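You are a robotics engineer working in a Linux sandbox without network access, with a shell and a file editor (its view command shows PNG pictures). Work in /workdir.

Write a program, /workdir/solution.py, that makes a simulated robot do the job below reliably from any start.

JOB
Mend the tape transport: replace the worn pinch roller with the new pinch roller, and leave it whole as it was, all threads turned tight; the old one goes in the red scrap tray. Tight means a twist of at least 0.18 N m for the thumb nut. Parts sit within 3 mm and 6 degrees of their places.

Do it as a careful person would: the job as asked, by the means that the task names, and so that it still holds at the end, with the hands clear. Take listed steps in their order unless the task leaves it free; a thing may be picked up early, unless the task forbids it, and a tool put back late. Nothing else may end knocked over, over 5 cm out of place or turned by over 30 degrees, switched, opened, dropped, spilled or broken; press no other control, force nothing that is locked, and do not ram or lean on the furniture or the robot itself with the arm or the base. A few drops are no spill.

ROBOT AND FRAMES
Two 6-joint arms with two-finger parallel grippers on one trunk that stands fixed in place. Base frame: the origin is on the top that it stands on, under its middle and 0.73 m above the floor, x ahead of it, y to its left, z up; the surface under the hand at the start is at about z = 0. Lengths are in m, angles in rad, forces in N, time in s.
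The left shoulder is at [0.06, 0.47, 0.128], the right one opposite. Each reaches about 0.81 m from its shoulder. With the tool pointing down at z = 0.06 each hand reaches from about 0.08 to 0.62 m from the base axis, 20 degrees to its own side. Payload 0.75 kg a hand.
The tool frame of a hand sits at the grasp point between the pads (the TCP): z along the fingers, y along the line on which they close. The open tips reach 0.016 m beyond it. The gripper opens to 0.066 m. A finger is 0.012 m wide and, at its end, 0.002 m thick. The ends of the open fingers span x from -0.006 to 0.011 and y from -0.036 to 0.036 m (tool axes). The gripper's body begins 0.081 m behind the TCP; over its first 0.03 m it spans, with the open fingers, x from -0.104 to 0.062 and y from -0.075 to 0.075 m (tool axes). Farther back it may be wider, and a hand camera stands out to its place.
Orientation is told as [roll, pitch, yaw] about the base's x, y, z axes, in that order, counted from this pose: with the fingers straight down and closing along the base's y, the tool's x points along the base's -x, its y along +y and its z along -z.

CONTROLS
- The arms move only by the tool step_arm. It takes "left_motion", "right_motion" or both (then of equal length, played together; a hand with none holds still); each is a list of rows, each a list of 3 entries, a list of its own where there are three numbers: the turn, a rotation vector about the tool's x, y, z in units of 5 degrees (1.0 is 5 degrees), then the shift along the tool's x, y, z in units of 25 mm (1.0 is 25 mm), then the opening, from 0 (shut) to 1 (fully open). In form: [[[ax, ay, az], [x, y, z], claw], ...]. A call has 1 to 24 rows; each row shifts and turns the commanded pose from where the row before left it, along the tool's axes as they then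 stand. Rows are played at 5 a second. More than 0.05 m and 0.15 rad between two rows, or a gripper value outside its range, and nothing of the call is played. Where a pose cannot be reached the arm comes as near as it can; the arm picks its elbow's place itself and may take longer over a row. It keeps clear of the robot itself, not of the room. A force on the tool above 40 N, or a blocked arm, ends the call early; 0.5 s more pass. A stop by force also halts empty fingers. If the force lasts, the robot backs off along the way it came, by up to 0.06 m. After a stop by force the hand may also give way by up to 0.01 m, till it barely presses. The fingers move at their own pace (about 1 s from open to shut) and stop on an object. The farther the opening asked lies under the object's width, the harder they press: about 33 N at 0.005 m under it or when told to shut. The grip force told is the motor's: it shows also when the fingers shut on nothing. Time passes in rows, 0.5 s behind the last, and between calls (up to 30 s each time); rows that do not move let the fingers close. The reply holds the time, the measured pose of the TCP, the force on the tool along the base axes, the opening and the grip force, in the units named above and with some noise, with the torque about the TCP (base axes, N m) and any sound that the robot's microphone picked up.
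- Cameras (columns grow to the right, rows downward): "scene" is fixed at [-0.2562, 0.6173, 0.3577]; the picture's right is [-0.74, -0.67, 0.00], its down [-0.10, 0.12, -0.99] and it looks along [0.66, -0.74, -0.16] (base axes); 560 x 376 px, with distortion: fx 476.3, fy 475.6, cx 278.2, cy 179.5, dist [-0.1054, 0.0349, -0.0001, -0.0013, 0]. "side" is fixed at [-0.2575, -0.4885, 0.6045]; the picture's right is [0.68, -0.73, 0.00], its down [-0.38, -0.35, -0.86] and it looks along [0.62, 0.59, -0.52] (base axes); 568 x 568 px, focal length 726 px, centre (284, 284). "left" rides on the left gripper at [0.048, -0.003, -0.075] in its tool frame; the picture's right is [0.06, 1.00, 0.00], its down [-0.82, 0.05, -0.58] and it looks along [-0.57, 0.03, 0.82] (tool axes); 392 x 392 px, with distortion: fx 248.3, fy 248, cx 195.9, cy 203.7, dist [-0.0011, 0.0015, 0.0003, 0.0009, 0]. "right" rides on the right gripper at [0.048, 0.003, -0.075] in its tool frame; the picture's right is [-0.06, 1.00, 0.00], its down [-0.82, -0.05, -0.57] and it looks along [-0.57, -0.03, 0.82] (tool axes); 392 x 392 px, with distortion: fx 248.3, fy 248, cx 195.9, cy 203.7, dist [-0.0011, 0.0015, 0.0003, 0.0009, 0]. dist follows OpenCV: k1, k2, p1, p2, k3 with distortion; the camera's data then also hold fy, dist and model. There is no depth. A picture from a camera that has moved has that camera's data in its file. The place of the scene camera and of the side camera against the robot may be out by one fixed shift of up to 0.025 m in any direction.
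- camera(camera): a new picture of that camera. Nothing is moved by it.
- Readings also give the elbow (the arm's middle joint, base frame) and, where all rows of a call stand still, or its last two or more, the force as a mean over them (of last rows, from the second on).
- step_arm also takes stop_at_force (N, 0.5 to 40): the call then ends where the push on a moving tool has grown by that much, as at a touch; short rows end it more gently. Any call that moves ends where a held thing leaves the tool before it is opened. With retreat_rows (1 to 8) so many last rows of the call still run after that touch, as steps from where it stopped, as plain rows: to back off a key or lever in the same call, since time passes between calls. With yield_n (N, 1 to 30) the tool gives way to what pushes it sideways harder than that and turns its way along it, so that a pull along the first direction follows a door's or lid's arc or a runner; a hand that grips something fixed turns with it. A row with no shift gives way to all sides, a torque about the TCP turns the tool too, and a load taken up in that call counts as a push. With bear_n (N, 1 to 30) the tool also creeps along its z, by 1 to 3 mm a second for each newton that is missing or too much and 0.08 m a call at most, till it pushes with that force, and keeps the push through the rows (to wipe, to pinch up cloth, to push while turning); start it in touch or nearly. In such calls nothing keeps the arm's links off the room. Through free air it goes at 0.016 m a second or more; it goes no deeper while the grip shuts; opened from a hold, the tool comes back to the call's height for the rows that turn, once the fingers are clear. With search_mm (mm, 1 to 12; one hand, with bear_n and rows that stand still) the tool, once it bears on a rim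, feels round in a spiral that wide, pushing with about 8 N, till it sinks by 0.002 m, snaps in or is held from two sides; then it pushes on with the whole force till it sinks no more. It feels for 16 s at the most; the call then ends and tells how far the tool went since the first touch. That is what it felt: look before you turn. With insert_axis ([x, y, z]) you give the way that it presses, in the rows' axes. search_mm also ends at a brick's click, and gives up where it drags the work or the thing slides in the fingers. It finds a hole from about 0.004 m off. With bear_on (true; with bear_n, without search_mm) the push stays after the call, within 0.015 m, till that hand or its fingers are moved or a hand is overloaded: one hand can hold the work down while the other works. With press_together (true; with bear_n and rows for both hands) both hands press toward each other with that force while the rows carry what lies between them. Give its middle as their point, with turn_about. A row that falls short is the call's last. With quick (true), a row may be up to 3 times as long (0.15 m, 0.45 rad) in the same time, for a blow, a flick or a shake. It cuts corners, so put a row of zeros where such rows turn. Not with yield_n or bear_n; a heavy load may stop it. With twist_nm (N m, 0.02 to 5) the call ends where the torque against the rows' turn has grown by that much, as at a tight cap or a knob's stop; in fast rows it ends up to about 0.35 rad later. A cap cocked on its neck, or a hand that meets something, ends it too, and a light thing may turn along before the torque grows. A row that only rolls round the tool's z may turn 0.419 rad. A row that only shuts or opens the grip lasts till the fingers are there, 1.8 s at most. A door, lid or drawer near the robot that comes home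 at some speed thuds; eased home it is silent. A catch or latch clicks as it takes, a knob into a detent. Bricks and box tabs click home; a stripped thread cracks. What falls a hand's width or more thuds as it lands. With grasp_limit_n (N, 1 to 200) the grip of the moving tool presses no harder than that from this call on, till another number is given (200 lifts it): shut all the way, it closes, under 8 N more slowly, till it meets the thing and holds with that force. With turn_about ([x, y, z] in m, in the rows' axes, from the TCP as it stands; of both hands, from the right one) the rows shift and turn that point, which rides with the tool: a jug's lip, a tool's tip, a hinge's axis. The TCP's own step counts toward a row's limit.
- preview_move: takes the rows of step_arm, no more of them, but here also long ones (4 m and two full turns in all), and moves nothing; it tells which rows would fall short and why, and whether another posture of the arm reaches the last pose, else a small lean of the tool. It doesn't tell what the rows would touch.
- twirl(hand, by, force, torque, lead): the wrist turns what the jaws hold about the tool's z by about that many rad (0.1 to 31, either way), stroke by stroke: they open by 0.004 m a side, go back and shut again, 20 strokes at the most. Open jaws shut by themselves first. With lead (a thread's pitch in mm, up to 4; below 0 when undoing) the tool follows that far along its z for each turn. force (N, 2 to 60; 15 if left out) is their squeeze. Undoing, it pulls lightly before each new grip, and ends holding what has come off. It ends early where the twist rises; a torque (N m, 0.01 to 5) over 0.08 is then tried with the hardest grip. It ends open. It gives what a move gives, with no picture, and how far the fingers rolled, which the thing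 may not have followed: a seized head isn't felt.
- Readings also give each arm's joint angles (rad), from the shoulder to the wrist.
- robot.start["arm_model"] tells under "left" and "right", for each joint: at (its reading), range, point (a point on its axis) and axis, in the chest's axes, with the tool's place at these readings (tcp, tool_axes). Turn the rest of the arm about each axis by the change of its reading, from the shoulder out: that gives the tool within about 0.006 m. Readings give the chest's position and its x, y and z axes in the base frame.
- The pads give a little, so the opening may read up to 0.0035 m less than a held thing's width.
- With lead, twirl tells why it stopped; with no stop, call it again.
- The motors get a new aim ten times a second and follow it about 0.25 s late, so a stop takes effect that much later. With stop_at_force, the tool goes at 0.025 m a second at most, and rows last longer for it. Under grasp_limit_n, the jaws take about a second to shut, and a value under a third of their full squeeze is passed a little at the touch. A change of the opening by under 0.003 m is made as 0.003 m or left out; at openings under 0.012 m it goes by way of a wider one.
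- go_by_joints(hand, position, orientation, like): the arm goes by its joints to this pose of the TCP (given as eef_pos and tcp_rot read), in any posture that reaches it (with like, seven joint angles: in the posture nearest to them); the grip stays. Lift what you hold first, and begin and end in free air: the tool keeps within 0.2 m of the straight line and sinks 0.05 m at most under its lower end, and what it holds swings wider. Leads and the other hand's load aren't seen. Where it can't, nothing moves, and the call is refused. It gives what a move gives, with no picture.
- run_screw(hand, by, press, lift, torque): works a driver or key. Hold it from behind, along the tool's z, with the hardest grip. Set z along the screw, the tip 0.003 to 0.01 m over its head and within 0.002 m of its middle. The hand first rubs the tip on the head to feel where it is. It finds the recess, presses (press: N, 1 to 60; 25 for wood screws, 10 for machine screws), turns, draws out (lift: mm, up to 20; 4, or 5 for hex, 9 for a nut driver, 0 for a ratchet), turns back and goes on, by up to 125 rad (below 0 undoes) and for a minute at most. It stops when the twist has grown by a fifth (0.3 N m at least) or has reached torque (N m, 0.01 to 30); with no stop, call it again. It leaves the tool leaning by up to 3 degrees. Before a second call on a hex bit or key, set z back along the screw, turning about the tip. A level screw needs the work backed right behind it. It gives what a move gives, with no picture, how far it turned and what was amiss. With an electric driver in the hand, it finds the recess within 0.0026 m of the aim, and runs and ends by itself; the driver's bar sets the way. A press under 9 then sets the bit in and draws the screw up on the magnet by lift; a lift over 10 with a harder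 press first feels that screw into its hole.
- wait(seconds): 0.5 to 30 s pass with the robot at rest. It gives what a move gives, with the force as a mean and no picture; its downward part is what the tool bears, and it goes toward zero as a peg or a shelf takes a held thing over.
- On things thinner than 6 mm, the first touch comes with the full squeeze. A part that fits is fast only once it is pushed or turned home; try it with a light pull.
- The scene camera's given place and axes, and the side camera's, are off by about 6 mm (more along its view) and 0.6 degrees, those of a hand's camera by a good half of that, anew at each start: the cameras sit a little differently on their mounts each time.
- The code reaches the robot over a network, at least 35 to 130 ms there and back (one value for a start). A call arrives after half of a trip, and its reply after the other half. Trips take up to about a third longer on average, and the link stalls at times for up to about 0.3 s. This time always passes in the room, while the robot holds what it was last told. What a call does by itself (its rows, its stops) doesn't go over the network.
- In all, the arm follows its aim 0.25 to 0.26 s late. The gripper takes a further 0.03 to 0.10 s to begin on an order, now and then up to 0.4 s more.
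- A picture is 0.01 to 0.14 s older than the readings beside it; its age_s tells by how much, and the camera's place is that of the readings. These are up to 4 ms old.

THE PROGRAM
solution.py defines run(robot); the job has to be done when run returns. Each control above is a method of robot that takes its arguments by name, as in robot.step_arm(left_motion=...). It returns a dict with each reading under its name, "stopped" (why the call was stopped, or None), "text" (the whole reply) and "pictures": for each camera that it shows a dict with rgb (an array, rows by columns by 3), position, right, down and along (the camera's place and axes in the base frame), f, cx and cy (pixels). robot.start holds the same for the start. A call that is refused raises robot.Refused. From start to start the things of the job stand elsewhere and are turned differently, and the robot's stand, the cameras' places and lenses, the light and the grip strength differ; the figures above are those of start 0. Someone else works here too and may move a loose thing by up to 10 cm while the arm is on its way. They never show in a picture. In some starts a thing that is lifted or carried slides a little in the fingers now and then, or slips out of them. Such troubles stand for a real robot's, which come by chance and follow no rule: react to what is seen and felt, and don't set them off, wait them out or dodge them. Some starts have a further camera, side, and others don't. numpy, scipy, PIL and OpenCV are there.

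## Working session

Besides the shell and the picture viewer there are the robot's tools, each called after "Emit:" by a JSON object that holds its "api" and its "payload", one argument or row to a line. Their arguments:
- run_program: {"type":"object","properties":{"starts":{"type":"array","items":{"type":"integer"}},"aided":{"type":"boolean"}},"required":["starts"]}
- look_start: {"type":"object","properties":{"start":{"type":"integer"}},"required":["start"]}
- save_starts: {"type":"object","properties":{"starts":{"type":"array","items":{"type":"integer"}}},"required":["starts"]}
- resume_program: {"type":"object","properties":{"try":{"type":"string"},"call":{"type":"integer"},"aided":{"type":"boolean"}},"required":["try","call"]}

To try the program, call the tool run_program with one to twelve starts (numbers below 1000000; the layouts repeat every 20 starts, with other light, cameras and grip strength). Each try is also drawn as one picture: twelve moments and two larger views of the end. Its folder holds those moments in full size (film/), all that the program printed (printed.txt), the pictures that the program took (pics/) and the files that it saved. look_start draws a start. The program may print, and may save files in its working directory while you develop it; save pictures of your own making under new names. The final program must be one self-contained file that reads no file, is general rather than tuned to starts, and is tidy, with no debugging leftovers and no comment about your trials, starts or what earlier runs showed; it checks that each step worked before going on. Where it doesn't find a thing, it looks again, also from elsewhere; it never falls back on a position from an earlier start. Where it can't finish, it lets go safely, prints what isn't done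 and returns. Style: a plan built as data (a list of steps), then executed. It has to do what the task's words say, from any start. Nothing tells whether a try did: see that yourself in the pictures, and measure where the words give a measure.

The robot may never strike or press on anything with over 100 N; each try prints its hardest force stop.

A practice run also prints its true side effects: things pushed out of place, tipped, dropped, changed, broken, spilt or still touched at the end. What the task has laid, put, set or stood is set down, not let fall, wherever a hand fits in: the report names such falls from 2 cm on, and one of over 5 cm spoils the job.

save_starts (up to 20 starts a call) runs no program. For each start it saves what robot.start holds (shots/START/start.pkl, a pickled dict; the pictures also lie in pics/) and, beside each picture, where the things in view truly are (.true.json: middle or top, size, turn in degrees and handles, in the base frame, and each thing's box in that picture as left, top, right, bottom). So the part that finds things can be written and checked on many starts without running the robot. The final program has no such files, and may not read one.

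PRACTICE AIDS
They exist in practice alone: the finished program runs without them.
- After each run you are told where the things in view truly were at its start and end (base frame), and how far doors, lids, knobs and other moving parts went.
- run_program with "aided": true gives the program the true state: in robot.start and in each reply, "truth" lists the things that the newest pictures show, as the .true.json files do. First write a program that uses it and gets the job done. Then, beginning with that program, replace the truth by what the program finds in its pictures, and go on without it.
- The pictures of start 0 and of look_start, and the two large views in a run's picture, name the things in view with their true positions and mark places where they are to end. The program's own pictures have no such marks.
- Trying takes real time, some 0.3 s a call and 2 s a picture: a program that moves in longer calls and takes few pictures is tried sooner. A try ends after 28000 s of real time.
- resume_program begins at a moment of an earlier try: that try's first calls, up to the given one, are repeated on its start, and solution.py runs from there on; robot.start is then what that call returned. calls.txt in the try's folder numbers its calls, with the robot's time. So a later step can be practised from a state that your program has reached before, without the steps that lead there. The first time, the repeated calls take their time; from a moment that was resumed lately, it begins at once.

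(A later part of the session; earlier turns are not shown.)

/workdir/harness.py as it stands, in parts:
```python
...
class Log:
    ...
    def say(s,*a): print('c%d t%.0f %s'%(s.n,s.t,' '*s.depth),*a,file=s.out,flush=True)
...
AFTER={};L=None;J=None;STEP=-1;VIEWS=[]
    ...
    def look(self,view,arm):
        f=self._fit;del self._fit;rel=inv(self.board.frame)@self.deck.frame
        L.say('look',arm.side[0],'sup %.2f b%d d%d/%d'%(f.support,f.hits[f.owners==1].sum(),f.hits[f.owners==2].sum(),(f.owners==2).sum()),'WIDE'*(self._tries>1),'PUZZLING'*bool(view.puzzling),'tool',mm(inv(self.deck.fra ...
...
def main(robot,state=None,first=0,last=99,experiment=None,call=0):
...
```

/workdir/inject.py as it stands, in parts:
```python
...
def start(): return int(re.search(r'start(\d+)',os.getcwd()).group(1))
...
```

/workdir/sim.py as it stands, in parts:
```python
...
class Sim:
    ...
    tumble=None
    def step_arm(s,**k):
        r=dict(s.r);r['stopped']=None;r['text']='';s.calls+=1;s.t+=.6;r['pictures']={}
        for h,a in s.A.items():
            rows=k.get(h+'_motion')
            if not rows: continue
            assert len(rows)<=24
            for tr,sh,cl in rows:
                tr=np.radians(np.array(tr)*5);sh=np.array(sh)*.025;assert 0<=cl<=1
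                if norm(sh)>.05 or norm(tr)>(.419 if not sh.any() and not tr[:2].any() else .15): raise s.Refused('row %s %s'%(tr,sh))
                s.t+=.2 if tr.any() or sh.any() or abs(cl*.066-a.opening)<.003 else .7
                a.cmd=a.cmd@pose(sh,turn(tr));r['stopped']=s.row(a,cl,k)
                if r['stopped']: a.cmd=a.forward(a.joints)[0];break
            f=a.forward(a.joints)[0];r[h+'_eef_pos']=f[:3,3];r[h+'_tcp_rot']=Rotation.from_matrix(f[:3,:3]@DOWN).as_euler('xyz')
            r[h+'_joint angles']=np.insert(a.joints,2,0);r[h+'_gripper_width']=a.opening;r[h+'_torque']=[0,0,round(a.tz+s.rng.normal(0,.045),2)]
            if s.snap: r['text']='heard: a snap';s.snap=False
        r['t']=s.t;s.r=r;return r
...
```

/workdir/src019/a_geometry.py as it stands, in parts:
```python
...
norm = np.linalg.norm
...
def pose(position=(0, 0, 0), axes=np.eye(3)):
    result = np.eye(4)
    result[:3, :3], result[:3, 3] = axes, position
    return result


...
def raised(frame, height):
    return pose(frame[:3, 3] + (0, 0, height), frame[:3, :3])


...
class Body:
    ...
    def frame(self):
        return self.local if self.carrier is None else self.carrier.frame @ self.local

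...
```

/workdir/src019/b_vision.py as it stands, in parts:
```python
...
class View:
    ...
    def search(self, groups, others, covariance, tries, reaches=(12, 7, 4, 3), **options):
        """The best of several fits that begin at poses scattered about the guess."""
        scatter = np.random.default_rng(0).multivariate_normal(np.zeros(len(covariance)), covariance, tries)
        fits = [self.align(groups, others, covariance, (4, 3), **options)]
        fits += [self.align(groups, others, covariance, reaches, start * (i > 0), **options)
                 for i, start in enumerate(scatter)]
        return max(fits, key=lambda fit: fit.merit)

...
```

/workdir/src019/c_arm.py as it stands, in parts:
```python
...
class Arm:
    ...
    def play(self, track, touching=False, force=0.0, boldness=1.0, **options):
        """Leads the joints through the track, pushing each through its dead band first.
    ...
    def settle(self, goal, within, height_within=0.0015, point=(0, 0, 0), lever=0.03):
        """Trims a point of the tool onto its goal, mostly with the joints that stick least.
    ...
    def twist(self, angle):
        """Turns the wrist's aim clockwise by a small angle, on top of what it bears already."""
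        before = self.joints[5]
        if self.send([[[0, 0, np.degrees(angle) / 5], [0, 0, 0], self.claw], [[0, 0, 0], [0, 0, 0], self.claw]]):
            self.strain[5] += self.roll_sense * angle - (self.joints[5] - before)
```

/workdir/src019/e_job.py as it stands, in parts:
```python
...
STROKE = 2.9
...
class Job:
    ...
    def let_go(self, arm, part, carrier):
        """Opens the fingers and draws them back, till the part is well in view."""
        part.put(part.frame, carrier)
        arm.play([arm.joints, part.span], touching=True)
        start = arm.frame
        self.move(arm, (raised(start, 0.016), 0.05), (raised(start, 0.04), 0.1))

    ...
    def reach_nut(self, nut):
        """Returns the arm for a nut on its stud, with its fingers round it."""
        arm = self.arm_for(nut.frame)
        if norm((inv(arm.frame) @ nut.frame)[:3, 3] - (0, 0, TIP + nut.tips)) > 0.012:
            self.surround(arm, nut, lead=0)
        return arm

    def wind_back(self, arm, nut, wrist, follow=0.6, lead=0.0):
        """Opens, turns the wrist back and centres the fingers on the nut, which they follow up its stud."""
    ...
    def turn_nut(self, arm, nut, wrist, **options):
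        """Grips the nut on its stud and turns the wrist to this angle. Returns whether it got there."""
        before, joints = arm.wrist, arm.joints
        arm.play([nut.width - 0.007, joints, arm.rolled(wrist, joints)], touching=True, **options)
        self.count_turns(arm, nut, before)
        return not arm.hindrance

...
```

```bash
cd /workdir; cp solution.py final019.py
cat >> inject.py <<'E'
def probes():
    J,L=H.J,H.L;s=start()
    def truth(nut):
        t=min([t for t in L.T if t['name']=='thumb nut'],key=lambda t:norm(np.array(t['centre'])-nut.frame[:3,3]));return t
    def steps(tag,arm,nut,angle,count,stop=lambda t,y:False):
        T=[];Y=[]
        for _ in range(count):
            arm.twist(angle);t=truth(nut);T.append(arm.torque);Y.append(t['yaw'])
            L.say('THREAD',tag,'a %.3f'%angle,'w %.1f'%np.degrees(arm.wrist),'tz',arm.torque,'open %.1f'%(arm.opening*1e3),'yaw',t['yaw'],t['foot_top_z'],L.last[arm.side+'_contact_force'],arm.hindrance)
            if stop(T,Y) or abs(arm.opening-nut.width)>.004: return True
    def gave(T,Y): return len(T)>3 and max(T[-2:])<.2 and Y[-3]-Y[-1]>=3 and Y[-1]<-102
    def regrip(arm,nut): arm.play([arm.joints,nut.width+.008,arm.joints,nut.width-.007,arm.joints],touching=True)
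    def grip(arm,nut,wrist,dz=0,side=0,lead=.003):
        J.wind_back(arm,nut,wrist,lead=lead)
        if dz or side: goal=raised(arm.frame,dz)@pose((0,side,0));arm.settle(goal,.0005,.0005)
        J.turn_nut(arm,nut,arm.wrist)
    if s in (0,1,3,4,5,6):
        for name in ('right nut','left nut'):
            nut=J.parts[name];arm=J.reach_nut(nut);grip(arm,nut,1.)
            if steps('over',arm,nut,.035,45,gave): break
            J.let_go(arm,nut,J.deck)
        else: return 'stop'
        J.world.look(arm);steps('on',arm,nut,.06,4);J.world.look(arm)
        if s in(0,5):
            regrip(arm,nut);J.world.look(arm);steps('regripped',arm,nut,.03,12);steps('back',arm,nut,-.06,22,lambda T,Y:Y[-1]>-70);steps('again',arm,nut,.08,12,lambda T,Y:T[-1]>.35)
        elif s in(1,6):
            steps('back',arm,nut,-.2,6);steps('same grip',arm,nut,.1,11,lambda T,Y:T[-1]>.35);steps('back',arm,nut,-.2,6);regrip(arm,nut);steps('regripped',arm,nut,.1,12,lambda T,Y:T[-1]>.35)
        else:
            L.wait(seconds=6);steps('waited',arm,nut,.04,5)
            for f in (10,-10):
                arm.play([arm.joints]*4,touching=True,force=f);steps('force%d'%f,arm,nut,.04,5);J.world.look(arm);arm.play([arm.joints],touching=True)
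            regrip(arm,nut);steps('regripped',arm,nut,.03,10)
        J.let_go(arm,nut,J.deck);return 'stop'
    left,nut=J.parts['left nut'],J.parts['right nut'];arm=J.reach_nut(left)
    J.wind_back(arm,left,-STROKE);J.turn_nut(arm,left,STROKE);J.let_go(arm,left,J.deck);arm=J.reach_nut(nut)
    V=[(0,0,0),(-.003,0,0),(.002,0,0),(0,.002,0),(0,0,-10),(0,0,8),(0,-.002,0),(-.002,0,-6)];V=V[s%8:]+V[:s%8]
    for dz,side,force in V[:5]:
        grip(arm,nut,0.);steps('undo',arm,nut,-.35,5,lambda T,Y:Y[-1]>-60)
        grip(arm,nut,1.,dz,side,0.)
        if force: arm.play([arm.joints]*3,touching=True,force=force)
        steps('dz%d side%d f%d'%(dz*1e3,side*1e3,force),arm,nut,.11,16,lambda T,Y:Y[-1]<-108 or Y[-1]<-88 and T[-1]>.28)
    J.let_go(arm,nut,J.deck);return 'stop'
E
cat > solution.py <<'E'
import sys
sys.path.insert(0,'/workdir')
import harness,inject
def run(robot):
    harness.AFTER[0]=inject.probes
    harness.main(robot)
E
sed -n 1,12p sim.py | cut -c1-200; grep -n "truth\|def wait" sim.py | head; python3 -c "import inject"
```

```text
"""offline stand-in: kinematic arms, painted pictures, crude contacts. python3 sim.py LAYOUT [first last step]"""
import pickle,sys,os,json,glob,time,numpy as np
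sys.path.insert(0,'/workdir')
import job
from job import *
COL={'board':(200,170,110),'tape transport':(70,72,78)}
def truths(n):
    T={}
    for f in glob.glob('/workdir/shots/%d/pics/*.true.json'%n):
        for t in json.load(open(f))['things']:
            if 'centre' in t:T[t['name']]=t
    return T
7:def truths(n):
16:        s.start=pickle.load(open('/workdir/shots/%d/start.pkl'%n,'rb'));T=truths(n);rng=s.rng=np.random.default_rng(n)
```

```bash
cd /workdir; grep -n "^class\|^if __name__" sim.py; cat > /tmp/dry.py <<'E'
import sys,os
sys.path.insert(0,'/workdir');s=int(sys.argv[1]);os.makedirs('/tmp/dry_start%d'%s,exist_ok=True);os.chdir('/tmp/dry_start%d'%s)
import sim,harness,inject
R=[v for k,v in vars(sim).items() if isinstance(v,type) and hasattr(v,'step_arm')][0](0)
R.start['truth']=[dict(name='thumb nut',centre=[0,0,0],yaw=-90,foot_top_z=[0,0],tilt=0)];R.wait=lambda seconds:{'left_contact_force':[0,0,0]}
if s<7:
    import re;src=open('/workdir/inject.py').read().replace("def gave(T,Y): return","def gave(T,Y): return len(T)>3 or");exec(src,vars(inject))
harness.AFTER[0]=inject.probes;harness.main(R)
E
export OMP_NUM_THREADS=1; for s in 0 1 3 9; do timeout 250 python3 /tmp/dry.py $s 2>&1 | tail -3 & done; wait
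```

```text
13:class Sim:
143:if __name__=='__main__':
                                                   ^^
AssertionError

   sim t=75 took right nut [ 1.6 -0.2 22.3]
   sim t=92 left right nut fall -0.0 mm off pin 1.7 [0.3 0.  0.1]
experiment over
   sim t=47 took right nut [ 2.5  0.  18.5]
   sim t=117 left right nut fall 0.0 mm off pin 0.0 [0.3 0.  0.1]
experiment over
   sim t=86 left right nut fall -0.0 mm off pin 0.1 [0.3 0.  0.1]
   sim t=89 took right nut [ 2.6 -0.  20. ]
experiment over
```

```bash
cd /workdir; for s in 0 1 3 9; do grep -A14 Traceback /tmp/dry_start$s/log.txt | tail -8 | cut -c1-220; done; grep -n "assert" sim.py | cut -c1-220
```

```text
           ~~~^^^^^^^^^^^^^
  File "/workdir/job.py", line 1441, in let_go
    self.move(arm, (raised(start, 0.016), 0.05), (raised(start, 0.04), 0.1))
    ~~~~~~~~~^^^^^^^^^^^^^^^^^^^^^^^^^^^^^^^^^^^^^^^^^^^^^^^^^^^^^^^^^^^^^^^
  File "/workdir/job.py", line 1225, in move
    arm.move(*legs, **options)
    ~~~~~~~~^^^^^^^^^^^^^^^^^^
  File "/workdir/job.py", line 675, in move
42:        qc,ok=a.solve(a.forward,a.cmd,a.joints);assert ok
43:        assert abs(qc[5])<3.08,qc
107:            assert len(rows)<=24
109:                tr=np.radians(np.array(tr)*5);sh=np.array(sh)*.025;assert 0<=cl<=1
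```

```bash
cd /workdir; for s in 0 1 3 9; do echo $s $(grep -c Traceback /tmp/dry_start$s/log.txt); grep -B4 Traceback /tmp/dry_start$s/log.txt | cut -c1-200;  grep -A40 Traceback /tmp/dry_start$s/log.txt | tail -6| cut -c1-200; done
```

```text
0 0
1 1
c54 t80  touch True tool [  2.1 -80.8 147.6] F 0.6 0.3 -0.3 open 19.9
c55 t81  THREAD regripped a 0.100 w 110.0 tz 0.17 open 19.9 yaw -90 [0, 0] [0.6, 0.3, -0.3] 
c55 t81  let_go L right nut tape transport
c56 t83   touch True tool [  3.2 -82.6 165. ] F 0.6 0.3 -0.3 open 39.9
c56 t83  Traceback (most recent call last):
                                               ~~~~~^^^^^^^^
  File "/workdir/sim.py", line 42, in row
    qc,ok=a.solve(a.forward,a.cmd,a.joints);assert ok
                                                   ^^
AssertionError

3 0
9 0
```

Emit:
{"api": "run_program", "payload": {
  "starts": [0,1,3,4,5,6,9,10,12,15],
  "aided": true
}}

```text
start 0: the program ran to its end; ended at 154 s after 133 calls; force stops 0; side effects: none; picture: runs/020_start0/film.png
truly, at the start (base frame, m): tape guide middle [0.335, 0.172, 0.063], turned -90.0 degrees; tape guide middle [0.335, 0.008, 0.063], turned -90.0 degrees; new pinch roller middle [0.246, -0.205, 0.017], turned -21.0 degrees; roller cap middle [0.321, 0.062, 0.07], turned -90.0 degrees; head shield middle [0.335, 0.09, 0.088], turned -90.0 degrees; cover spacer middle [0.335, 0.172, 0.092], turned -90.0 degrees; head cover middle [0.335, 0.09, 0.105], turned -90.0 degrees; thumb nut middle [0.335, 0.172, 0.118], turned -90.0 degrees; thumb nut middle [0.335, 0.008, 0.118], turned -90.0 degrees; worn pinch roller middle [0.321, 0.062, 0.056], turned -90.0 degrees; scrap top [0.43, -0.175, 0.013], turned -90.0 degrees; tape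 transport middle [0.335, 0.09, 0.066], turned -90.0 degrees; tape transport work board middle [0.335, 0.09, 0.005], turned -90.0 degrees; red scrap tray middle [0.43, -0.175, 0.02], turned -90.0 degrees; tape transport leaflet middle [0.605, 0.09, 0.133], turned -90.0 degrees
truly, at the end (base frame, m): tape guide middle [0.336, 0.172, 0.063], turned -90.0 degrees; tape guide middle [0.335, 0.008, 0.063], turned -90.0 degrees; new pinch roller middle [0.246, -0.205, 0.017], turned -21.0 degrees; roller cap middle [0.322, 0.062, 0.07], turned -90.0 degrees; head shield middle [0.336, 0.09, 0.088], turned -90.0 degrees; cover spacer middle [0.336, 0.172, 0.092], turned -90.0 degrees; head cover middle [0.336, 0.09, 0.105], turned -90.0 degrees; thumb nut middle [0.336, 0.172, 0.118], turned -114.0 degrees; thumb nut middle [0.335, 0.008, 0.118], turned -114.0 degrees; worn pinch roller middle [0.322, 0.062, 0.056], turned -90.0 degrees; scrap top [0.43, -0.175, 0.013], turned -90.0 degrees; tape transport middle [0.336, 0.09, 0.066], turned -90.0 degrees; tape transport work board middle [0.335, 0.09, 0.005], turned -90.0 degrees; yellow choir t-shirt middle [0.28, -0.454, 0.033], its own corners (two of the hem, then the upper outer ends) [[0.214, -0.457, 0.002], [0.271, -0.459, 0.001], [0.308, -0.552, 0.001], [0.223, -0.376, 0.006]], the middle of its top edge [0.362, -0.46, 0.002], 20% lying open; tape transport leaflet middle [0.605, 0.09, 0.133], turned -90.0 degrees; red scrap tray middle [0.43, -0.175, 0.02], turned -90.0 degrees
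experiment over

start 1: the program ran to its end; ended at 148 s after 132 calls; force stops 0; side effects: none; picture: runs/020_start1/film.png
truly, at the start (base frame, m): tape guide middle [0.335, 0.172, 0.063], turned -90.0 degrees; tape guide middle [0.335, 0.008, 0.063], turned -90.0 degrees; new pinch roller middle [0.23, -0.085, 0.017], turned -164.0 degrees; roller cap middle [0.321, 0.062, 0.07], turned -90.0 degrees; head shield middle [0.335, 0.09, 0.088], turned -90.0 degrees; cover spacer middle [0.335, 0.008, 0.092], turned -90.0 degrees; head cover middle [0.335, 0.09, 0.105], turned -90.0 degrees; thumb nut middle [0.335, 0.172, 0.118], turned -90.0 degrees; thumb nut middle [0.335, 0.008, 0.118], turned -90.0 degrees; worn pinch roller middle [0.321, 0.062, 0.056], turned -90.0 degrees; scrap top [0.43, -0.175, 0.013], turned -90.0 degrees; tape transport middle [0.335, 0.09, 0.066], turned -90.0 degrees; tape transport work board middle [0.335, 0.09, 0.005], turned -90.0 degrees; red scrap tray middle [0.43, -0.175, 0.02], turned -90.0 degrees; tape transport leaflet middle [0.605, 0.09, 0.133], turned -90.0 degrees
truly, at the end (base frame, m): tape guide middle [0.336, 0.172, 0.063], turned -90.0 degrees; tape guide middle [0.336, 0.008, 0.063], turned -90.0 degrees; new pinch roller middle [0.23, -0.085, 0.017], turned -164.0 degrees; roller cap middle [0.322, 0.062, 0.07], turned -90.0 degrees; head shield middle [0.336, 0.09, 0.088], turned -90.0 degrees; cover spacer middle [0.336, 0.008, 0.092], turned -90.0 degrees; head cover middle [0.336, 0.09, 0.105], turned -90.0 degrees; thumb nut middle [0.336, 0.172, 0.118], turned -114.0 degrees; thumb nut middle [0.336, 0.008, 0.118], turned -119.0 degrees; worn pinch roller middle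 [0.322, 0.062, 0.056], turned -90.0 degrees; scrap top [0.43, -0.175, 0.013], turned -90.0 degrees; tape transport middle [0.336, 0.09, 0.066], turned -90.0 degrees; tape transport work board middle [0.335, 0.09, 0.005], turned -90.0 degrees; yellow choir t-shirt middle [0.28, -0.454, 0.033], its own corners (two of the hem, then the upper outer ends) [[0.214, -0.457, 0.002], [0.27, -0.459, 0.001], [0.308, -0.553, 0.001], [0.222, -0.376, 0.006]], the middle of its top edge [0.362, -0.46, 0.002], 20% lying open; tape transport leaflet middle [0.605, 0.09, 0.133], turned -90.0 degrees; red scrap tray middle [0.43, -0.175, 0.02], turned -90.0 degrees
experiment over

start 3: the program ran to its end; ended at 155 s after 134 calls; force stops 0; side effects: none; picture: runs/020_start3/film.png
truly, at the start (base frame, m): tape guide middle [0.335, 0.172, 0.063], turned -90.0 degrees; tape guide middle [0.335, 0.008, 0.063], turned -90.0 degrees; new pinch roller middle [0.273, -0.177, 0.017], turned -34.0 degrees; roller cap middle [0.321, 0.062, 0.07], turned -90.0 degrees; head shield middle [0.335, 0.09, 0.088], turned -90.0 degrees; cover spacer middle [0.335, 0.008, 0.092], turned -90.0 degrees; head cover middle [0.335, 0.09, 0.105], turned -90.0 degrees; thumb nut middle [0.335, 0.172, 0.118], turned -90.0 degrees; thumb nut middle [0.335, 0.008, 0.118], turned -90.0 degrees; worn pinch roller middle [0.321, 0.062, 0.056], turned -90.0 degrees; scrap top [0.43, -0.175, 0.013], turned -90.0 degrees; tape transport middle [0.335, 0.09, 0.066], turned -90.0 degrees; tape transport work board middle [0.335, 0.09, 0.005], turned -90.0 degrees; red scrap tray middle [0.43, -0.175, 0.02], turned -90.0 degrees; tape transport leaflet middle [0.605, 0.09, 0.133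], turned -90.0 degrees
truly, at the end (base frame, m): tape guide middle [0.335, 0.172, 0.063], turned -90.0 degrees; tape guide middle [0.335, 0.008, 0.063], turned -90.0 degrees; new pinch roller middle [0.273, -0.177, 0.017], turned -34.0 degrees; roller cap middle [0.321, 0.062, 0.07], turned -90.0 degrees; head shield middle [0.335, 0.09, 0.088], turned -90.0 degrees; cover spacer middle [0.335, 0.008, 0.092], turned -90.0 degrees; head cover middle [0.335, 0.09, 0.105], turned -90.0 degrees; thumb nut middle [0.335, 0.172, 0.118], turned -114.0 degrees; thumb nut middle [0.335, 0.008, 0.118], turned -111.0 degrees; worn pinch roller middle [0.321, 0.062, 0.056], turned -90.0 degrees; scrap top [0.43, -0.175, 0.013], turned -90.0 degrees; tape transport middle [0.335, 0.09, 0.066], turned -90.0 degrees; tape transport work board middle [0.335, 0.09, 0.005], turned -90.0 degrees; yellow choir t-shirt middle [0.28, -0.454, 0.033], its own corners (two of the hem, then the upper outer ends) [[0.214, -0.457, 0.002], [0.271, -0.459, 0.001], [0.308, -0.552, 0.001], [0.223, -0.376, 0.006]], the middle of its top edge [0.362, -0.46, 0.002], 20% lying open; tape transport leaflet middle [0.605, 0.09, 0.133], turned -90.0 degrees; red scrap tray middle [0.43, -0.175, 0.02], turned -90.0 degrees
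experiment over

start 4: the program ran to its end; ended at 126 s after 105 calls; force stops 0; side effects: none; picture: runs/020_start4/film.png
truly, at the start (base frame, m): tape guide middle [0.335, 0.172, 0.063], turned -90.0 degrees; tape guide middle [0.335, 0.008, 0.063], turned -90.0 degrees; new pinch roller middle [0.256, -0.208, 0.017], turned 140.0 degrees; roller cap middle [0.321, 0.062, 0.07], turned -90.0 degrees; head shield middle [0.335, 0.09, 0.088], turned -90.0 degrees; cover spacer middle [0.335, 0.008, 0.092], turned -90.0 degrees; head cover middle [0.335, 0.09, 0.105], turned -90.0 degrees; thumb nut middle [0.335, 0.172, 0.118], turned -90.0 degrees; thumb nut middle [0.335, 0.008, 0.118], turned -90.0 degrees; worn pinch roller middle [0.321, 0.062, 0.056], turned -90.0 degrees; scrap top [0.43, -0.175, 0.013], turned -90.0 degrees; tape transport middle [0.335, 0.09, 0.066], turned -90.0 degrees; red scrap tray middle [0.43, -0.175, 0.02], turned -90.0 degrees; tape transport work board middle [0.335, 0.09, 0.005], turned -90.0 degrees; tape transport leaflet middle [0.605, 0.09, 0.133], turned -90.0 degrees; yellow choir t-shirt middle [0.28, -0.454, 0.033], its own corners (two of the hem, then the upper outer ends) [[0.214, -0.457, 0.002], [0.27, -0.459, 0.001], [0.308, -0.553, 0.001], [0.222, -0.376, 0.006]], the middle of its top edge [0.362, -0.46, 0.002], 20% lying open
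truly, at the end (base frame, m): tape guide middle [0.336, 0.172, 0.063], turned -90.0 degrees; tape guide middle [0.336, 0.008, 0.063], turned -90.0 degrees; new pinch roller middle [0.256, -0.208, 0.017], turned 140.0 degrees; roller cap middle [0.322, 0.062, 0.07], turned -90.0 degrees; head shield middle [0.336, 0.09, 0.088], turned -90.0 degrees; cover spacer middle [0.336, 0.008, 0.092], turned -90.0 degrees; head cover middle [0.336, 0.09, 0.105], turned -90.0 degrees; thumb nut middle [0.336, 0.172, 0.118], turned -90.0 degrees; thumb nut middle [0.335, 0.008, 0.118], turned -177.0 degrees; worn pinch roller middle [0.322, 0.062, 0.056], turned -90.0 degrees; scrap top [0.43, -0.175, 0.013], turned -90.0 degrees; tape transport middle [0.336, 0.09, 0.066], turned -90.0 degrees; tape transport work board middle [0.335, 0.09, 0.005], turned -90.0 degrees; yellow choir t-shirt middle [0.28, -0.454, 0.033], its own corners (two of the hem, then the upper outer ends) [[0.214, -0.457, 0.002], [0.27, -0.459, 0.001], [0.308, -0.553, 0.001], [0.222, -0.376, 0.006]], the middle of its top edge [0.362, -0.46, 0.002], 20% lying open; red scrap tray middle [0.43, -0.175, 0.02], turned -90.0 degrees; tape transport leaflet middle [0.605, 0.09, 0.133], turned -90.0 degrees
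experiment over

start 5: the program ran to its end; ended at 152 s after 130 calls; force stops 0; side effects: none; picture: runs/020_start5/film.png
truly, at the start (base frame, m): tape guide middle [0.335, 0.272, 0.063], turned -90.0 degrees; tape guide middle [0.335, 0.108, 0.063], turned -90.0 degrees; new pinch roller middle [0.238, -0.05, 0.017], turned -107.0 degrees; roller cap middle [0.321, 0.162, 0.07], turned -90.0 degrees; head shield middle [0.335, 0.19, 0.088], turned -90.0 degrees; head cover middle [0.335, 0.19, 0.105], turned -90.0 degrees; thumb nut middle [0.335, 0.272, 0.118], turned -90.0 degrees; thumb nut middle [0.335, 0.108, 0.118], turned -90.0 degrees; worn pinch roller middle [0.321, 0.162, 0.056], turned -90.0 degrees; scrap top [0.348, -0.033, 0.013], turned -131.0 degrees; yellow choir t-shirt middle [0.28, -0.354, 0.033], its own corners (two of the hem, then the upper outer ends) [[0.214, -0.357, 0.002], [0.271, -0.359, 0.001], [0.308, -0.452, 0.001], [0.223, -0.276, 0.006]], the middle of its top edge [0.362, -0.36, 0.002], 20% lying open; tape transport middle [0.335, 0.19, 0.066], turned -90.0 degrees; tape transport work board middle [0.335, 0.19, 0.005], turned -90.0 degrees; plywood locker door middle [0.339, -0.835, 0.325], turned to 0.0 degrees (shut 0.0, open 85.0); tape transport leaflet middle [0.605, 0.19, 0.133], turned -90.0 degrees
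truly, at the end (base frame, m): tape guide middle [0.335, 0.273, 0.063], turned -90.0 degrees; tape guide middle [0.335, 0.109, 0.063], turned -90.0 degrees; new pinch roller middle [0.238, -0.05, 0.017], turned -107.0 degrees; roller cap middle [0.321, 0.163, 0.07], turned -90.0 degrees; head shield middle [0.335, 0.191, 0.088], turned -90.0 degrees; head cover middle [0.335, 0.191, 0.105], turned -90.0 degrees; thumb nut middle [0.335, 0.273, 0.118], turned -113.0 degrees; thumb nut middle [0.335, 0.109, 0.118], turned -111.0 degrees; worn pinch roller middle [0.321, 0.163, 0.056], turned -90.0 degrees; scrap top [0.348, -0.033, 0.013], turned -131.0 degrees; tape transport middle [0.335, 0.191, 0.066], turned -90.0 degrees; tape transport work board middle [0.335, 0.19, 0.005], turned -90.0 degrees; yellow choir t-shirt middle [0.28, -0.354, 0.033], its own corners (two of the hem, then the upper outer ends) [[0.214, -0.357, 0.002], [0.271, -0.359, 0.001], [0.308, -0.452, 0.001], [0.223, -0.276, 0.006]], the middle of its top edge [0.362, -0.36, 0.002], 20% lying open; tape transport leaflet middle [0.605, 0.19, 0.133], turned -90.0 degrees; red scrap tray middle [0.348, -0.033, 0.02], turned -131.0 degrees
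truly, parts that move: plywood locker door turns from 0 (shut) to 85 (open) degrees: 0 at the start, 0 to 0 on the way, 0 at the end
experiment over

start 6: the program ran to its end; ended at 152 s after 132 calls; force stops 0; side effects: none; picture: runs/020_start6/film.png
truly, at the start (base frame, m): tape guide middle [0.335, 0.172, 0.063], turned -90.0 degrees; tape guide middle [0.335, 0.008, 0.063], turned -90.0 degrees; new pinch roller middle [0.274, -0.11, 0.017], turned -56.0 degrees; roller cap middle [0.321, 0.062, 0.07], turned -90.0 degrees; head shield middle [0.335, 0.09, 0.088], turned -90.0 degrees; cover spacer middle [0.335, 0.172, 0.092], turned -90.0 degrees; cover spacer middle [0.335, 0.008, 0.092], turned -90.0 degrees; head cover middle [0.335, 0.09, 0.105], turned -90.0 degrees; thumb nut middle [0.335, 0.172, 0.118], turned -90.0 degrees; thumb nut middle [0.335, 0.008, 0.118], turned -90.0 degrees; worn pinch roller middle [0.321, 0.062, 0.056], turned -90.0 degrees; scrap top [0.43, -0.175, 0.013], turned -90.0 degrees; tape transport middle [0.335, 0.09, 0.066], turned -90.0 degrees; tape transport work board middle [0.335, 0.09, 0.005], turned -90.0 degrees; red scrap tray middle [0.43, -0.175, 0.02], turned -90.0 degrees; tape transport leaflet middle [0.609, 0.122, 0.133], turned -90.0 degrees
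truly, at the end (base frame, m): tape guide middle [0.336, 0.172, 0.063], turned -90.0 degrees; tape guide middle [0.335, 0.008, 0.063], turned -90.0 degrees; new pinch roller middle [0.274, -0.11, 0.017], turned -56.0 degrees; roller cap middle [0.321, 0.062, 0.07], turned -90.0 degrees; head shield middle [0.335, 0.09, 0.088], turned -90.0 degrees; cover spacer middle [0.336, 0.172, 0.092], turned -90.0 degrees; cover spacer middle [0.335, 0.008, 0.092], turned -90.0 degrees; head cover middle [0.335, 0.09, 0.105], turned -90.0 degrees; thumb nut middle [0.336, 0.172, 0.118], turned -111.0 degrees; thumb nut middle [0.335, 0.008, 0.118], turned -110.0 degrees; worn pinch roller middle [0.321, 0.062, 0.056], turned -90.0 degrees; scrap top [0.43, -0.175, 0.013], turned -90.0 degrees; tape transport middle [0.335, 0.09, 0.066], turned -90.0 degrees; tape transport work board middle [0.335, 0.09, 0.005], turned -90.0 degrees; yellow choir t-shirt middle [0.28, -0.454, 0.033], its own corners (two of the hem, then the upper outer ends) [[0.214, -0.457, 0.002], [0.27, -0.459, 0.001], [0.308, -0.553, 0.001], [0.222, -0.376, 0.006]], the middle of its top edge [0.362, -0.46, 0.002], 20% lying open; tape transport leaflet middle [0.609, 0.122, 0.133], turned -90.0 degrees
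experiment over

start 9: the program ran to its end; ended at 183 s after 161 calls; force stops 0; side effects: none; picture: runs/020_start9/film.png
truly, at the start (base frame, m): tape guide middle [0.335, 0.172, 0.063], turned -90.0 degrees; tape guide middle [0.335, 0.008, 0.063], turned -90.0 degrees; new pinch roller middle [0.244, -0.146, 0.017], turned 69.0 degrees; roller cap middle [0.321, 0.062, 0.07], turned -90.0 degrees; head shield middle [0.335, 0.09, 0.088], turned -90.0 degrees; cover spacer middle [0.335, 0.172, 0.092], turned -90.0 degrees; cover spacer middle [0.335, 0.008, 0.092], turned -90.0 degrees; head cover middle [0.335, 0.09, 0.105], turned -90.0 degrees; thumb nut middle [0.335, 0.172, 0.118], turned -90.0 degrees; thumb nut middle [0.335, 0.008, 0.118], turned -90.0 degrees; worn pinch roller middle [0.321, 0.062, 0.056], turned -90.0 degrees; scrap top [0.43, -0.175, 0.013], turned -90.0 degrees; tape transport middle [0.335, 0.09, 0.066], turned -90.0 degrees; tape transport work board middle [0.335, 0.09, 0.005], turned -90.0 degrees; red scrap tray middle [0.43, -0.175, 0.02], turned -90.0 degrees; tape transport leaflet middle [0.605, 0.09, 0.133], turned -90.0 degrees
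truly, at the end (base frame, m): tape guide middle [0.335, 0.172, 0.063], turned -90.0 degrees; tape guide middle [0.335, 0.008, 0.063], turned -90.0 degrees; new pinch roller middle [0.244, -0.146, 0.017], turned 69.0 degrees; roller cap middle [0.321, 0.062, 0.07], turned -90.0 degrees; head shield middle [0.335, 0.09, 0.088], turned -90.0 degrees; cover spacer middle [0.335, 0.172, 0.092], turned -92.0 degrees; cover spacer middle [0.335, 0.008, 0.092], turned -91.0 degrees; head cover middle [0.335, 0.09, 0.105], turned -90.0 degrees; thumb nut middle [0.335, 0.172, 0.119], turned -113.0 degrees; thumb nut middle [0.335, 0.008, 0.118], turned -95.0 degrees; worn pinch roller middle [0.321, 0.062, 0.056], turned -90.0 degrees; scrap top [0.43, -0.175, 0.013], turned -90.0 degrees; tape transport middle [0.335, 0.09, 0.066], turned -90.0 degrees; tape transport work board middle [0.335, 0.09, 0.005], turned -90.0 degrees; yellow choir t-shirt middle [0.28, -0.454, 0.033], its own corners (two of the hem, then the upper outer ends) [[0.214, -0.457, 0.002], [0.27, -0.459, 0.001], [0.308, -0.553, 0.001], [0.222, -0.376, 0.006]], the middle of its top edge [0.362, -0.46, 0.002], 20% lying open; red scrap tray middle [0.43, -0.175, 0.02], turned -90.0 degrees
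experiment over

start 10: the program ran to its end; ended at 212 s after 189 calls; force stops 0; side effects: none; picture: runs/020_start10/film.png
truly, at the start (base frame, m): tape guide middle [0.335, 0.172, 0.063], turned -90.0 degrees; tape guide middle [0.335, 0.008, 0.063], turned -90.0 degrees; new pinch roller middle [0.202, -0.108, 0.017], turned 99.0 degrees; roller cap middle [0.321, 0.062, 0.07], turned -90.0 degrees; head shield middle [0.335, 0.09, 0.088], turned -90.0 degrees; cover spacer middle [0.335, 0.008, 0.092], turned -90.0 degrees; head cover middle [0.335, 0.09, 0.105], turned -90.0 degrees; thumb nut middle [0.335, 0.172, 0.118], turned -90.0 degrees; thumb nut middle [0.335, 0.008, 0.118], turned -90.0 degrees; worn pinch roller middle [0.321, 0.062, 0.056], turned -90.0 degrees; scrap top [0.43, -0.175, 0.013], turned -90.0 degrees; tape transport middle [0.335, 0.09, 0.066], turned -90.0 degrees; tape transport work board middle [0.335, 0.09, 0.005], turned -90.0 degrees; red scrap tray middle [0.43, -0.175, 0.02], turned -90.0 degrees; tape transport leaflet middle [0.605, 0.09, 0.133], turned -90.0 degrees; yellow choir t-shirt middle [0.28, -0.454, 0.033], its own corners (two of the hem, then the upper outer ends) [[0.214, -0.457, 0.002], [0.27, -0.459, 0.001], [0.308, -0.553, 0.001], [0.222, -0.376, 0.006]], the middle of its top edge [0.362, -0.46, 0.002], 20% lying open
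truly, at the end (base frame, m): tape guide middle [0.335, 0.172, 0.063], turned -90.0 degrees; tape guide middle [0.335, 0.008, 0.063], turned -90.0 degrees; new pinch roller middle [0.202, -0.108, 0.017], turned 99.0 degrees; roller cap middle [0.321, 0.062, 0.07], turned -90.0 degrees; head shield middle [0.335, 0.09, 0.088], turned -90.0 degrees; cover spacer middle [0.335, 0.008, 0.092], turned -90.0 degrees; head cover middle [0.336, 0.09, 0.105], turned -90.0 degrees; thumb nut middle [0.335, 0.172, 0.119], turned -122.0 degrees; thumb nut middle [0.335, 0.008, 0.118], turned -98.0 degrees; worn pinch roller middle [0.321, 0.062, 0.056], turned -90.0 degrees; scrap top [0.43, -0.175, 0.013], turned -90.0 degrees; tape transport middle [0.335, 0.09, 0.066], turned -90.0 degrees; tape transport work board middle [0.335, 0.09, 0.005], turned -90.0 degrees; yellow choir t-shirt middle [0.28, -0.454, 0.033], its own corners (two of the hem, then the upper outer ends) [[0.214, -0.457, 0.002], [0.27, -0.459, 0.001], [0.308, -0.553, 0.001], [0.222, -0.376, 0.006]], the middle of its top edge [0.362, -0.46, 0.002], 20% lying open; red scrap tray middle [0.43, -0.175, 0.02], turned -90.0 degrees; tape transport leaflet middle [0.605, 0.09, 0.133], turned -90.0 degrees
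experiment over

start 12: the program ran to its end; ended at 204 s after 172 calls; force stops 0; side effects: none; picture: runs/020_start12/film.png
truly, at the start (base frame, m): tape guide middle [0.335, 0.172, 0.063], turned -90.0 degrees; tape guide middle [0.335, 0.008, 0.063], turned -90.0 degrees; new pinch roller middle [0.188, -0.161, 0.017], turned 64.0 degrees; roller cap middle [0.321, 0.062, 0.07], turned -90.0 degrees; head shield middle [0.335, 0.09, 0.088], turned -90.0 degrees; cover spacer middle [0.335, 0.172, 0.092], turned -90.0 degrees; head cover middle [0.335, 0.09, 0.105], turned -90.0 degrees; thumb nut middle [0.335, 0.172, 0.118], turned -90.0 degrees; thumb nut middle [0.335, 0.008, 0.118], turned -90.0 degrees; worn pinch roller middle [0.321, 0.062, 0.056], turned -90.0 degrees; scrap top [0.43, -0.175, 0.013], turned -90.0 degrees; tape transport middle [0.335, 0.09, 0.066], turned -90.0 degrees; tape transport work board middle [0.335, 0.09, 0.005], turned -90.0 degrees; red scrap tray middle [0.43, -0.175, 0.02], turned -90.0 degrees; tape transport leaflet middle [0.605, 0.09, 0.133], turned -90.0 degrees; yellow choir t-shirt middle [0.28, -0.454, 0.033], its own corners (two of the hem, then the upper outer ends) [[0.214, -0.457, 0.002], [0.27, -0.459, 0.001], [0.308, -0.553, 0.001], [0.222, -0.376, 0.006]], the middle of its top edge [0.362, -0.46, 0.002], 20% lying open
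truly, at the end (base frame, m): tape guide middle [0.335, 0.172, 0.063], turned -90.0 degrees; tape guide middle [0.335, 0.008, 0.063], turned -90.0 degrees; new pinch roller middle [0.188, -0.161, 0.017], turned 64.0 degrees; roller cap middle [0.321, 0.062, 0.07], turned -90.0 degrees; head shield middle [0.335, 0.09, 0.088], turned -90.0 degrees; cover spacer middle [0.335, 0.172, 0.092], turned -90.0 degrees; head cover middle [0.335, 0.09, 0.105], turned -90.0 degrees; thumb nut middle [0.335, 0.172, 0.119], turned -118.0 degrees; thumb nut middle [0.335, 0.008, 0.118], turned -99.0 degrees; worn pinch roller middle [0.321, 0.062, 0.056], turned -90.0 degrees; scrap top [0.43, -0.175, 0.013], turned -90.0 degrees; tape transport middle [0.335, 0.09, 0.066], turned -90.0 degrees; tape transport work board middle [0.335, 0.09, 0.005], turned -90.0 degrees; yellow choir t-shirt middle [0.28, -0.454, 0.033], its own corners (two of the hem, then the upper outer ends) [[0.214, -0.457, 0.002], [0.27, -0.459, 0.001], [0.308, -0.553, 0.001], [0.222, -0.376, 0.006]], the middle of its top edge [0.362, -0.46, 0.002], 20% lying open; red scrap tray middle [0.43, -0.175, 0.02], turned -90.0 degrees; tape transport leaflet middle [0.605, 0.09, 0.133], turned -90.0 degrees
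experiment over

start 15: the program ran to its end; ended at 209 s after 191 calls; force stops 0; side effects: none; picture: runs/020_start15/film.png
truly, at the start (base frame, m): tape guide middle [0.335, 0.172, 0.063], turned -90.0 degrees; tape guide middle [0.335, 0.008, 0.063], turned -90.0 degrees; new pinch roller middle [0.268, -0.133, 0.017], turned 142.0 degrees; roller cap middle [0.321, 0.062, 0.07], turned -90.0 degrees; head shield middle [0.335, 0.09, 0.088], turned -90.0 degrees; cover spacer middle [0.335, 0.008, 0.092], turned -90.0 degrees; head cover middle [0.335, 0.09, 0.105], turned -90.0 degrees; thumb nut middle [0.335, 0.172, 0.118], turned -90.0 degrees; thumb nut middle [0.335, 0.008, 0.118], turned -90.0 degrees; worn pinch roller middle [0.321, 0.062, 0.056], turned -90.0 degrees; scrap top [0.43, -0.175, 0.013], turned -90.0 degrees; tape transport middle [0.335, 0.09, 0.066], turned -90.0 degrees; tape transport work board middle [0.335, 0.09, 0.005], turned -90.0 degrees; red scrap tray middle [0.43, -0.175, 0.02], turned -90.0 degrees; tape transport leaflet middle [0.605, 0.09, 0.133], turned -90.0 degrees
truly, at the end (base frame, m): tape guide middle [0.335, 0.172, 0.063], turned -90.0 degrees; tape guide middle [0.335, 0.008, 0.063], turned -90.0 degrees; new pinch roller middle [0.268, -0.133, 0.017], turned 142.0 degrees; roller cap middle [0.321, 0.062, 0.07], turned -90.0 degrees; head shield middle [0.335, 0.09, 0.088], turned -90.0 degrees; cover spacer middle [0.335, 0.007, 0.092], turned -92.0 degrees; head cover middle [0.335, 0.09, 0.105], turned -90.0 degrees; thumb nut middle [0.335, 0.172, 0.119], turned -108.0 degrees; thumb nut middle [0.335, 0.008, 0.118], turned -95.0 degrees; worn pinch roller middle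 [0.321, 0.062, 0.056], turned -90.0 degrees; scrap top [0.43, -0.175, 0.013], turned -90.0 degrees; tape transport middle [0.335, 0.09, 0.066], turned -90.0 degrees; tape transport work board middle [0.335, 0.09, 0.005], turned -90.0 degrees; yellow choir t-shirt middle [0.28, -0.454, 0.033], its own corners (two of the hem, then the upper outer ends) [[0.214, -0.457, 0.002], [0.27, -0.459, 0.001], [0.308, -0.553, 0.001], [0.222, -0.376, 0.006]], the middle of its top edge [0.362, -0.46, 0.002], 20% lying open; red scrap tray middle [0.43, -0.175, 0.02], turned -90.0 degrees; tape transport leaflet middle [0.605, 0.09, 0.133], turned -90.0 degrees
experiment over
```

```bash
cd /workdir; cp final019.py solution.py; cat > an_thread2.py <<'E'
import sys,re,glob
for f in sorted(glob.glob('runs/%s*/log.txt'%sys.argv[1]),key=lambda f:int(re.search(r'start(\d+)',f)[1])):
    line=['== '+f.split('/')[1]];cur=None
    for l in open(f):
        if '!!' in l or 'TROUBLE' in l: line.append('\n'+l[:120]);cur=None
        m=re.search(r'THREAD (.*?) a ([-\d.]+) w ([-\d.]+) tz ([-\d.]+) open ([\d.]+) yaw ([-\d.]+)',l)
        if not m: continue
        if m[1]!=cur: line.append('\n %s: '%m[1]);cur=m[1]
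        line.append('%d@%d '%(round(float(m[4])*100),-float(m[6])-90))
    print(''.join(line))
E
python3 an_thread2.py 020
```

```text
== 020_start0
 over: 27@1 27@3 29@3 25@4 22@4 18@4 11@4 8@4 14@4 22@4 30@5 28@6 35@8 37@9 35@11 37@12 44@14 45@15 52@16 49@18 48@19 46@19 45@20 35@20 31@20 42@21 30@21 29@21 22@21 33@21 43@22 43@22 46@22 47@23 15@23 17@23 11@23 20@23 33@23 33@23 23@23 12@23 10@23 26@23 30@24 22@1 25@3 28@5 33@7 35@9 35@10 36@12 39@13 50@14 43@16 43@17 45@18 42@18 34@18 40@18 30@19 27@19 32@19 24@19 14@19 18@19 8@19 19@19 27@19 39@19 44@20 47@20 48@20 47@21 36@21 35@21 35@22 35@22 25@22 22@22 21@22 20@22 12@22 18@22 28@22 36@22 42@23 50@23 51@23 46@24 
== 020_start1
 over: 25@1 27@3 28@3 17@3 18@3 13@3 19@3 27@3 23@5 32@6 34@8 34@9 39@11 43@13 43@14 48@15 47@16 56@18 58@20 57@21 62@22 58@23 54@24 57@24 53@25 57@25 48@25 30@26 38@26 34@26 11@26 10@26 18@26 25@26 25@26 32@27 41@27 46@27 46@27 47@28 37@28 51@28 43@29 38@29 28@29 25@1 27@3 29@5 28@7 31@9 34@10 38@12 44@14 40@15 41@16 41@16 35@16 40@16 30@17 26@17 25@17 21@17 15@17 15@17 21@17 35@17 41@17 45@18 51@18 53@19 53@20 46@20 43@21 43@21 39@21 36@21 28@22 31@22 27@22 24@22 17@22 22@22 31@22 35@22 42@22 53@23 57@23 50@24 46@24 45@24 
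== 020_start3
 over: 19@1 25@3 23@5 32@7 36@8 32@8 27@8 25@9 28@9 12@9 3@9 14@9 14@9 19@9 29@9 43@10 44@11 37@13 40@14 44@16 41@16 43@17 34@17 35@17 32@17 32@17 24@18 23@18 13@18 20@18 3@18 18@18 16@18 28@18 36@18 50@19 42@19 35@19 38@20 42@20 32@20 25@20 24@20 21@21 20@21 18@1 18@3 26@5 29@6 28@8 36@9 39@11 44@12 49@14 50@15 50@16 57@17 50@18 43@18 40@18 34@19 32@19 30@19 25@19 22@19 19@19 16@19 17@19 25@19 33@19 37@20 46@20 56@20 49@21 40@21 32@21 40@22 31@22 28@22 27@22 29@22 19@22 25@22 12@22 18@22 22@22 35@23 42@23 50@23 53@24 
== 020_start4
 over: 25@1 25@3 28@5 36@6 23@6 28@7 25@7 17@7 15@7 12@7 24@7 31@7 31@7 39@9 41@10 40@11 43@12 44@14 45@15 40@15 41@15 32@16 31@16 26@16 25@16 24@16 18@16 18@16 5@16 15@16 26@16 30@16 38@17 45@17 9@19 10@21 
 on: 12@25 17@28 12@32 12@35 
 waited: 13@38 17@40 14@42 12@45 15@47 
 force10: 19@49 15@52 12@54 13@56 17@59 
 force-10: 16@61 19@63 12@66 17@68 22@70 
 regripped: 14@72 17@73 14@75 17@76 24@78 17@80 18@82 16@84 20@85 22@87 
== 020_start5
 over: 25@1 27@3 30@5 26@6 31@8 34@8 31@9 26@9 23@9 16@9 18@9 15@9 19@9 22@9 32@9 42@10 44@11 50@13 46@14 50@15 48@16 45@17 41@17 38@17 39@17 33@17 31@18 20@18 20@18 19@18 13@18 17@18 25@18 36@18 38@18 49@19 49@19 44@19 44@20 43@20 39@20 33@20 35@21 28@21 23@21 6@0 24@0 27@1 20@2 30@3 33@5 31@7 35@8 37@10 36@11 42@12 47@14 51@15 49@16 48@17 43@18 42@18 38@18 35@19 33@19 26@19 31@19 19@19 23@19 19@19 12@19 24@19 23@19 34@20 39@20 44@20 42@21 38@21 38@21 37@22 30@22 28@22 24@22 22@22 18@22 23@22 11@22 18@22 18@22 33@23 
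== 020_start6
 over: 19@0 19@0 8@0 11@0 22@0 25@1 27@2 33@4 34@6 36@7 30@8 40@10 36@11 42@13 43@14 43@15 41@16 34@16 35@16 31@17 26@17 23@17 28@17 20@17 6@17 13@17 9@17 16@17 20@17 30@17 42@18 40@18 45@18 38@19 37@19 35@19 25@19 27@19 19@20 25@20 15@20 14@20 4@20 20@20 23@20 19@1 23@3 26@5 30@7 35@9 35@10 37@12 32@12 41@13 33@13 25@13 23@13 18@13 16@13 18@14 13@14 16@14 28@14 32@14 39@14 41@15 45@16 45@17 44@17 39@17 34@18 37@18 28@18 25@18 22@18 17@18 14@18 8@18 12@18 24@18 30@19 33@19 52@19 55@20 48@20 44@20 43@21 39@21 35@21 33@21 
== 020_start9
 undo: -12@-19 -4@-39 
 dz-3 side0 f0: 5@-24 9@-18 13@-12 10@-6 11@0 12@6 11@12 8@18 7@24 
 undo: -16@5 -13@-15 -8@-35 
 dz2 side0 f0: 11@-31 9@-25 13@-19 16@-14 19@-8 21@-3 30@1 
 undo: -13@-19 -7@-39 
 dz0 side2 f0: 5@-32 8@-26 8@-20 11@-14 16@-8 20@-2 25@2 41@6 
 undo: -16@-6 -7@-26 -10@-46 
 dz0 side0 f-10: 5@-39 9@-33 9@-27 14@-20 13@-14 17@-8 21@-2 32@4 
 undo: -15@-6 -12@-26 -11@-46 
 dz0 side0 f8: 5@-37 12@-31 14@-24 12@-18 14@-12 18@-6 24@0 34@5 
== 020_start10
 undo: -10@-19 -11@-39 
 dz2 side0 f0: 5@-33 9@-28 8@-22 7@-17 16@-11 17@-6 26@-1 29@4 
 undo: -15@-9 -9@-29 -8@-49 
 dz0 side2 f0: 6@-38 4@-32 7@-25 8@-19 15@-13 16@-7 25@-1 29@3 
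 undo: -14@-10 -8@-30 -7@-50 
 dz0 side0 f-10: 8@-43 7@-37 5@-30 12@-24 10@-18 13@-12 15@-6 24@1 31@6 
 undo: -18@-7 -1@-28 -6@-48 
 dz0 side0 f8: 6@-42 7@-35 8@-29 5@-23 12@-16 13@-10 17@-4 26@2 31@8 
 undo: -18@-8 -8@-28 -6@-48 
 dz0 side-2 f0: 6@-40 -1@-34 11@-28 7@-21 12@-15 10@-9 14@-3 26@3 29@8 
== 020_start12
 undo: -10@-19 -11@-40 
 dz0 side0 f-10: 6@-34 7@-28 7@-22 14@-16 16@-10 23@-5 11@2 13@8 15@14 16@21 
 undo: -21@19 -29@8 -14@-13 -10@-33 
 dz0 side0 f8: 8@-27 11@-21 11@-15 14@-9 14@-4 14@-4 21@0 26@5 36@9 
 undo: -19@-7 -11@-27 -10@-47 
 dz0 side-2 f0: 8@-40 6@-34 7@-27 4@-21 12@-15 14@-9 20@-3 29@3 
 undo: -7@-16 -11@-36 
 dz-2 side0 f-6: 6@-29 6@-23 8@-17 9@-13 10@-7 11@-1 12@5 11@11 11@17 9@23 
 undo: -17@23 -40@10 -14@-11 -17@-32 
 dz0 side0 f0: 8@-26 8@-20 16@-14 13@-7 17@-2 11@-1 20@1 28@5 39@9 
== 020_start15
 undo: -12@-19 -6@-39 
 dz-2 side0 f-6: 10@-32 8@-26 22@-20 21@-14 26@-7 19@-1 21@5 23@11 18@17 15@21 
 undo: -15@20 -34@6 -14@-15 -7@-35 
 dz0 side0 f0: 10@-30 4@-23 10@-17 9@-11 21@-5 20@0 16@0 23@3 32@7 
 undo: -11@-11 -7@-30 -6@-51 
 dz-3 side0 f0: 6@-42 8@-36 14@-29 14@-23 8@-17 19@-11 23@-5 30@2 
 undo: -8@-18 -12@-38 
 dz2 side0 f0: 9@-33 7@-28 12@-24 13@-18 14@-12 18@-6 23@-2 31@3 
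 undo: -14@-11 -9@-31 
 dz0 side2 f0: 11@-20 17@-13 16@-7 25@-1 30@5 
```

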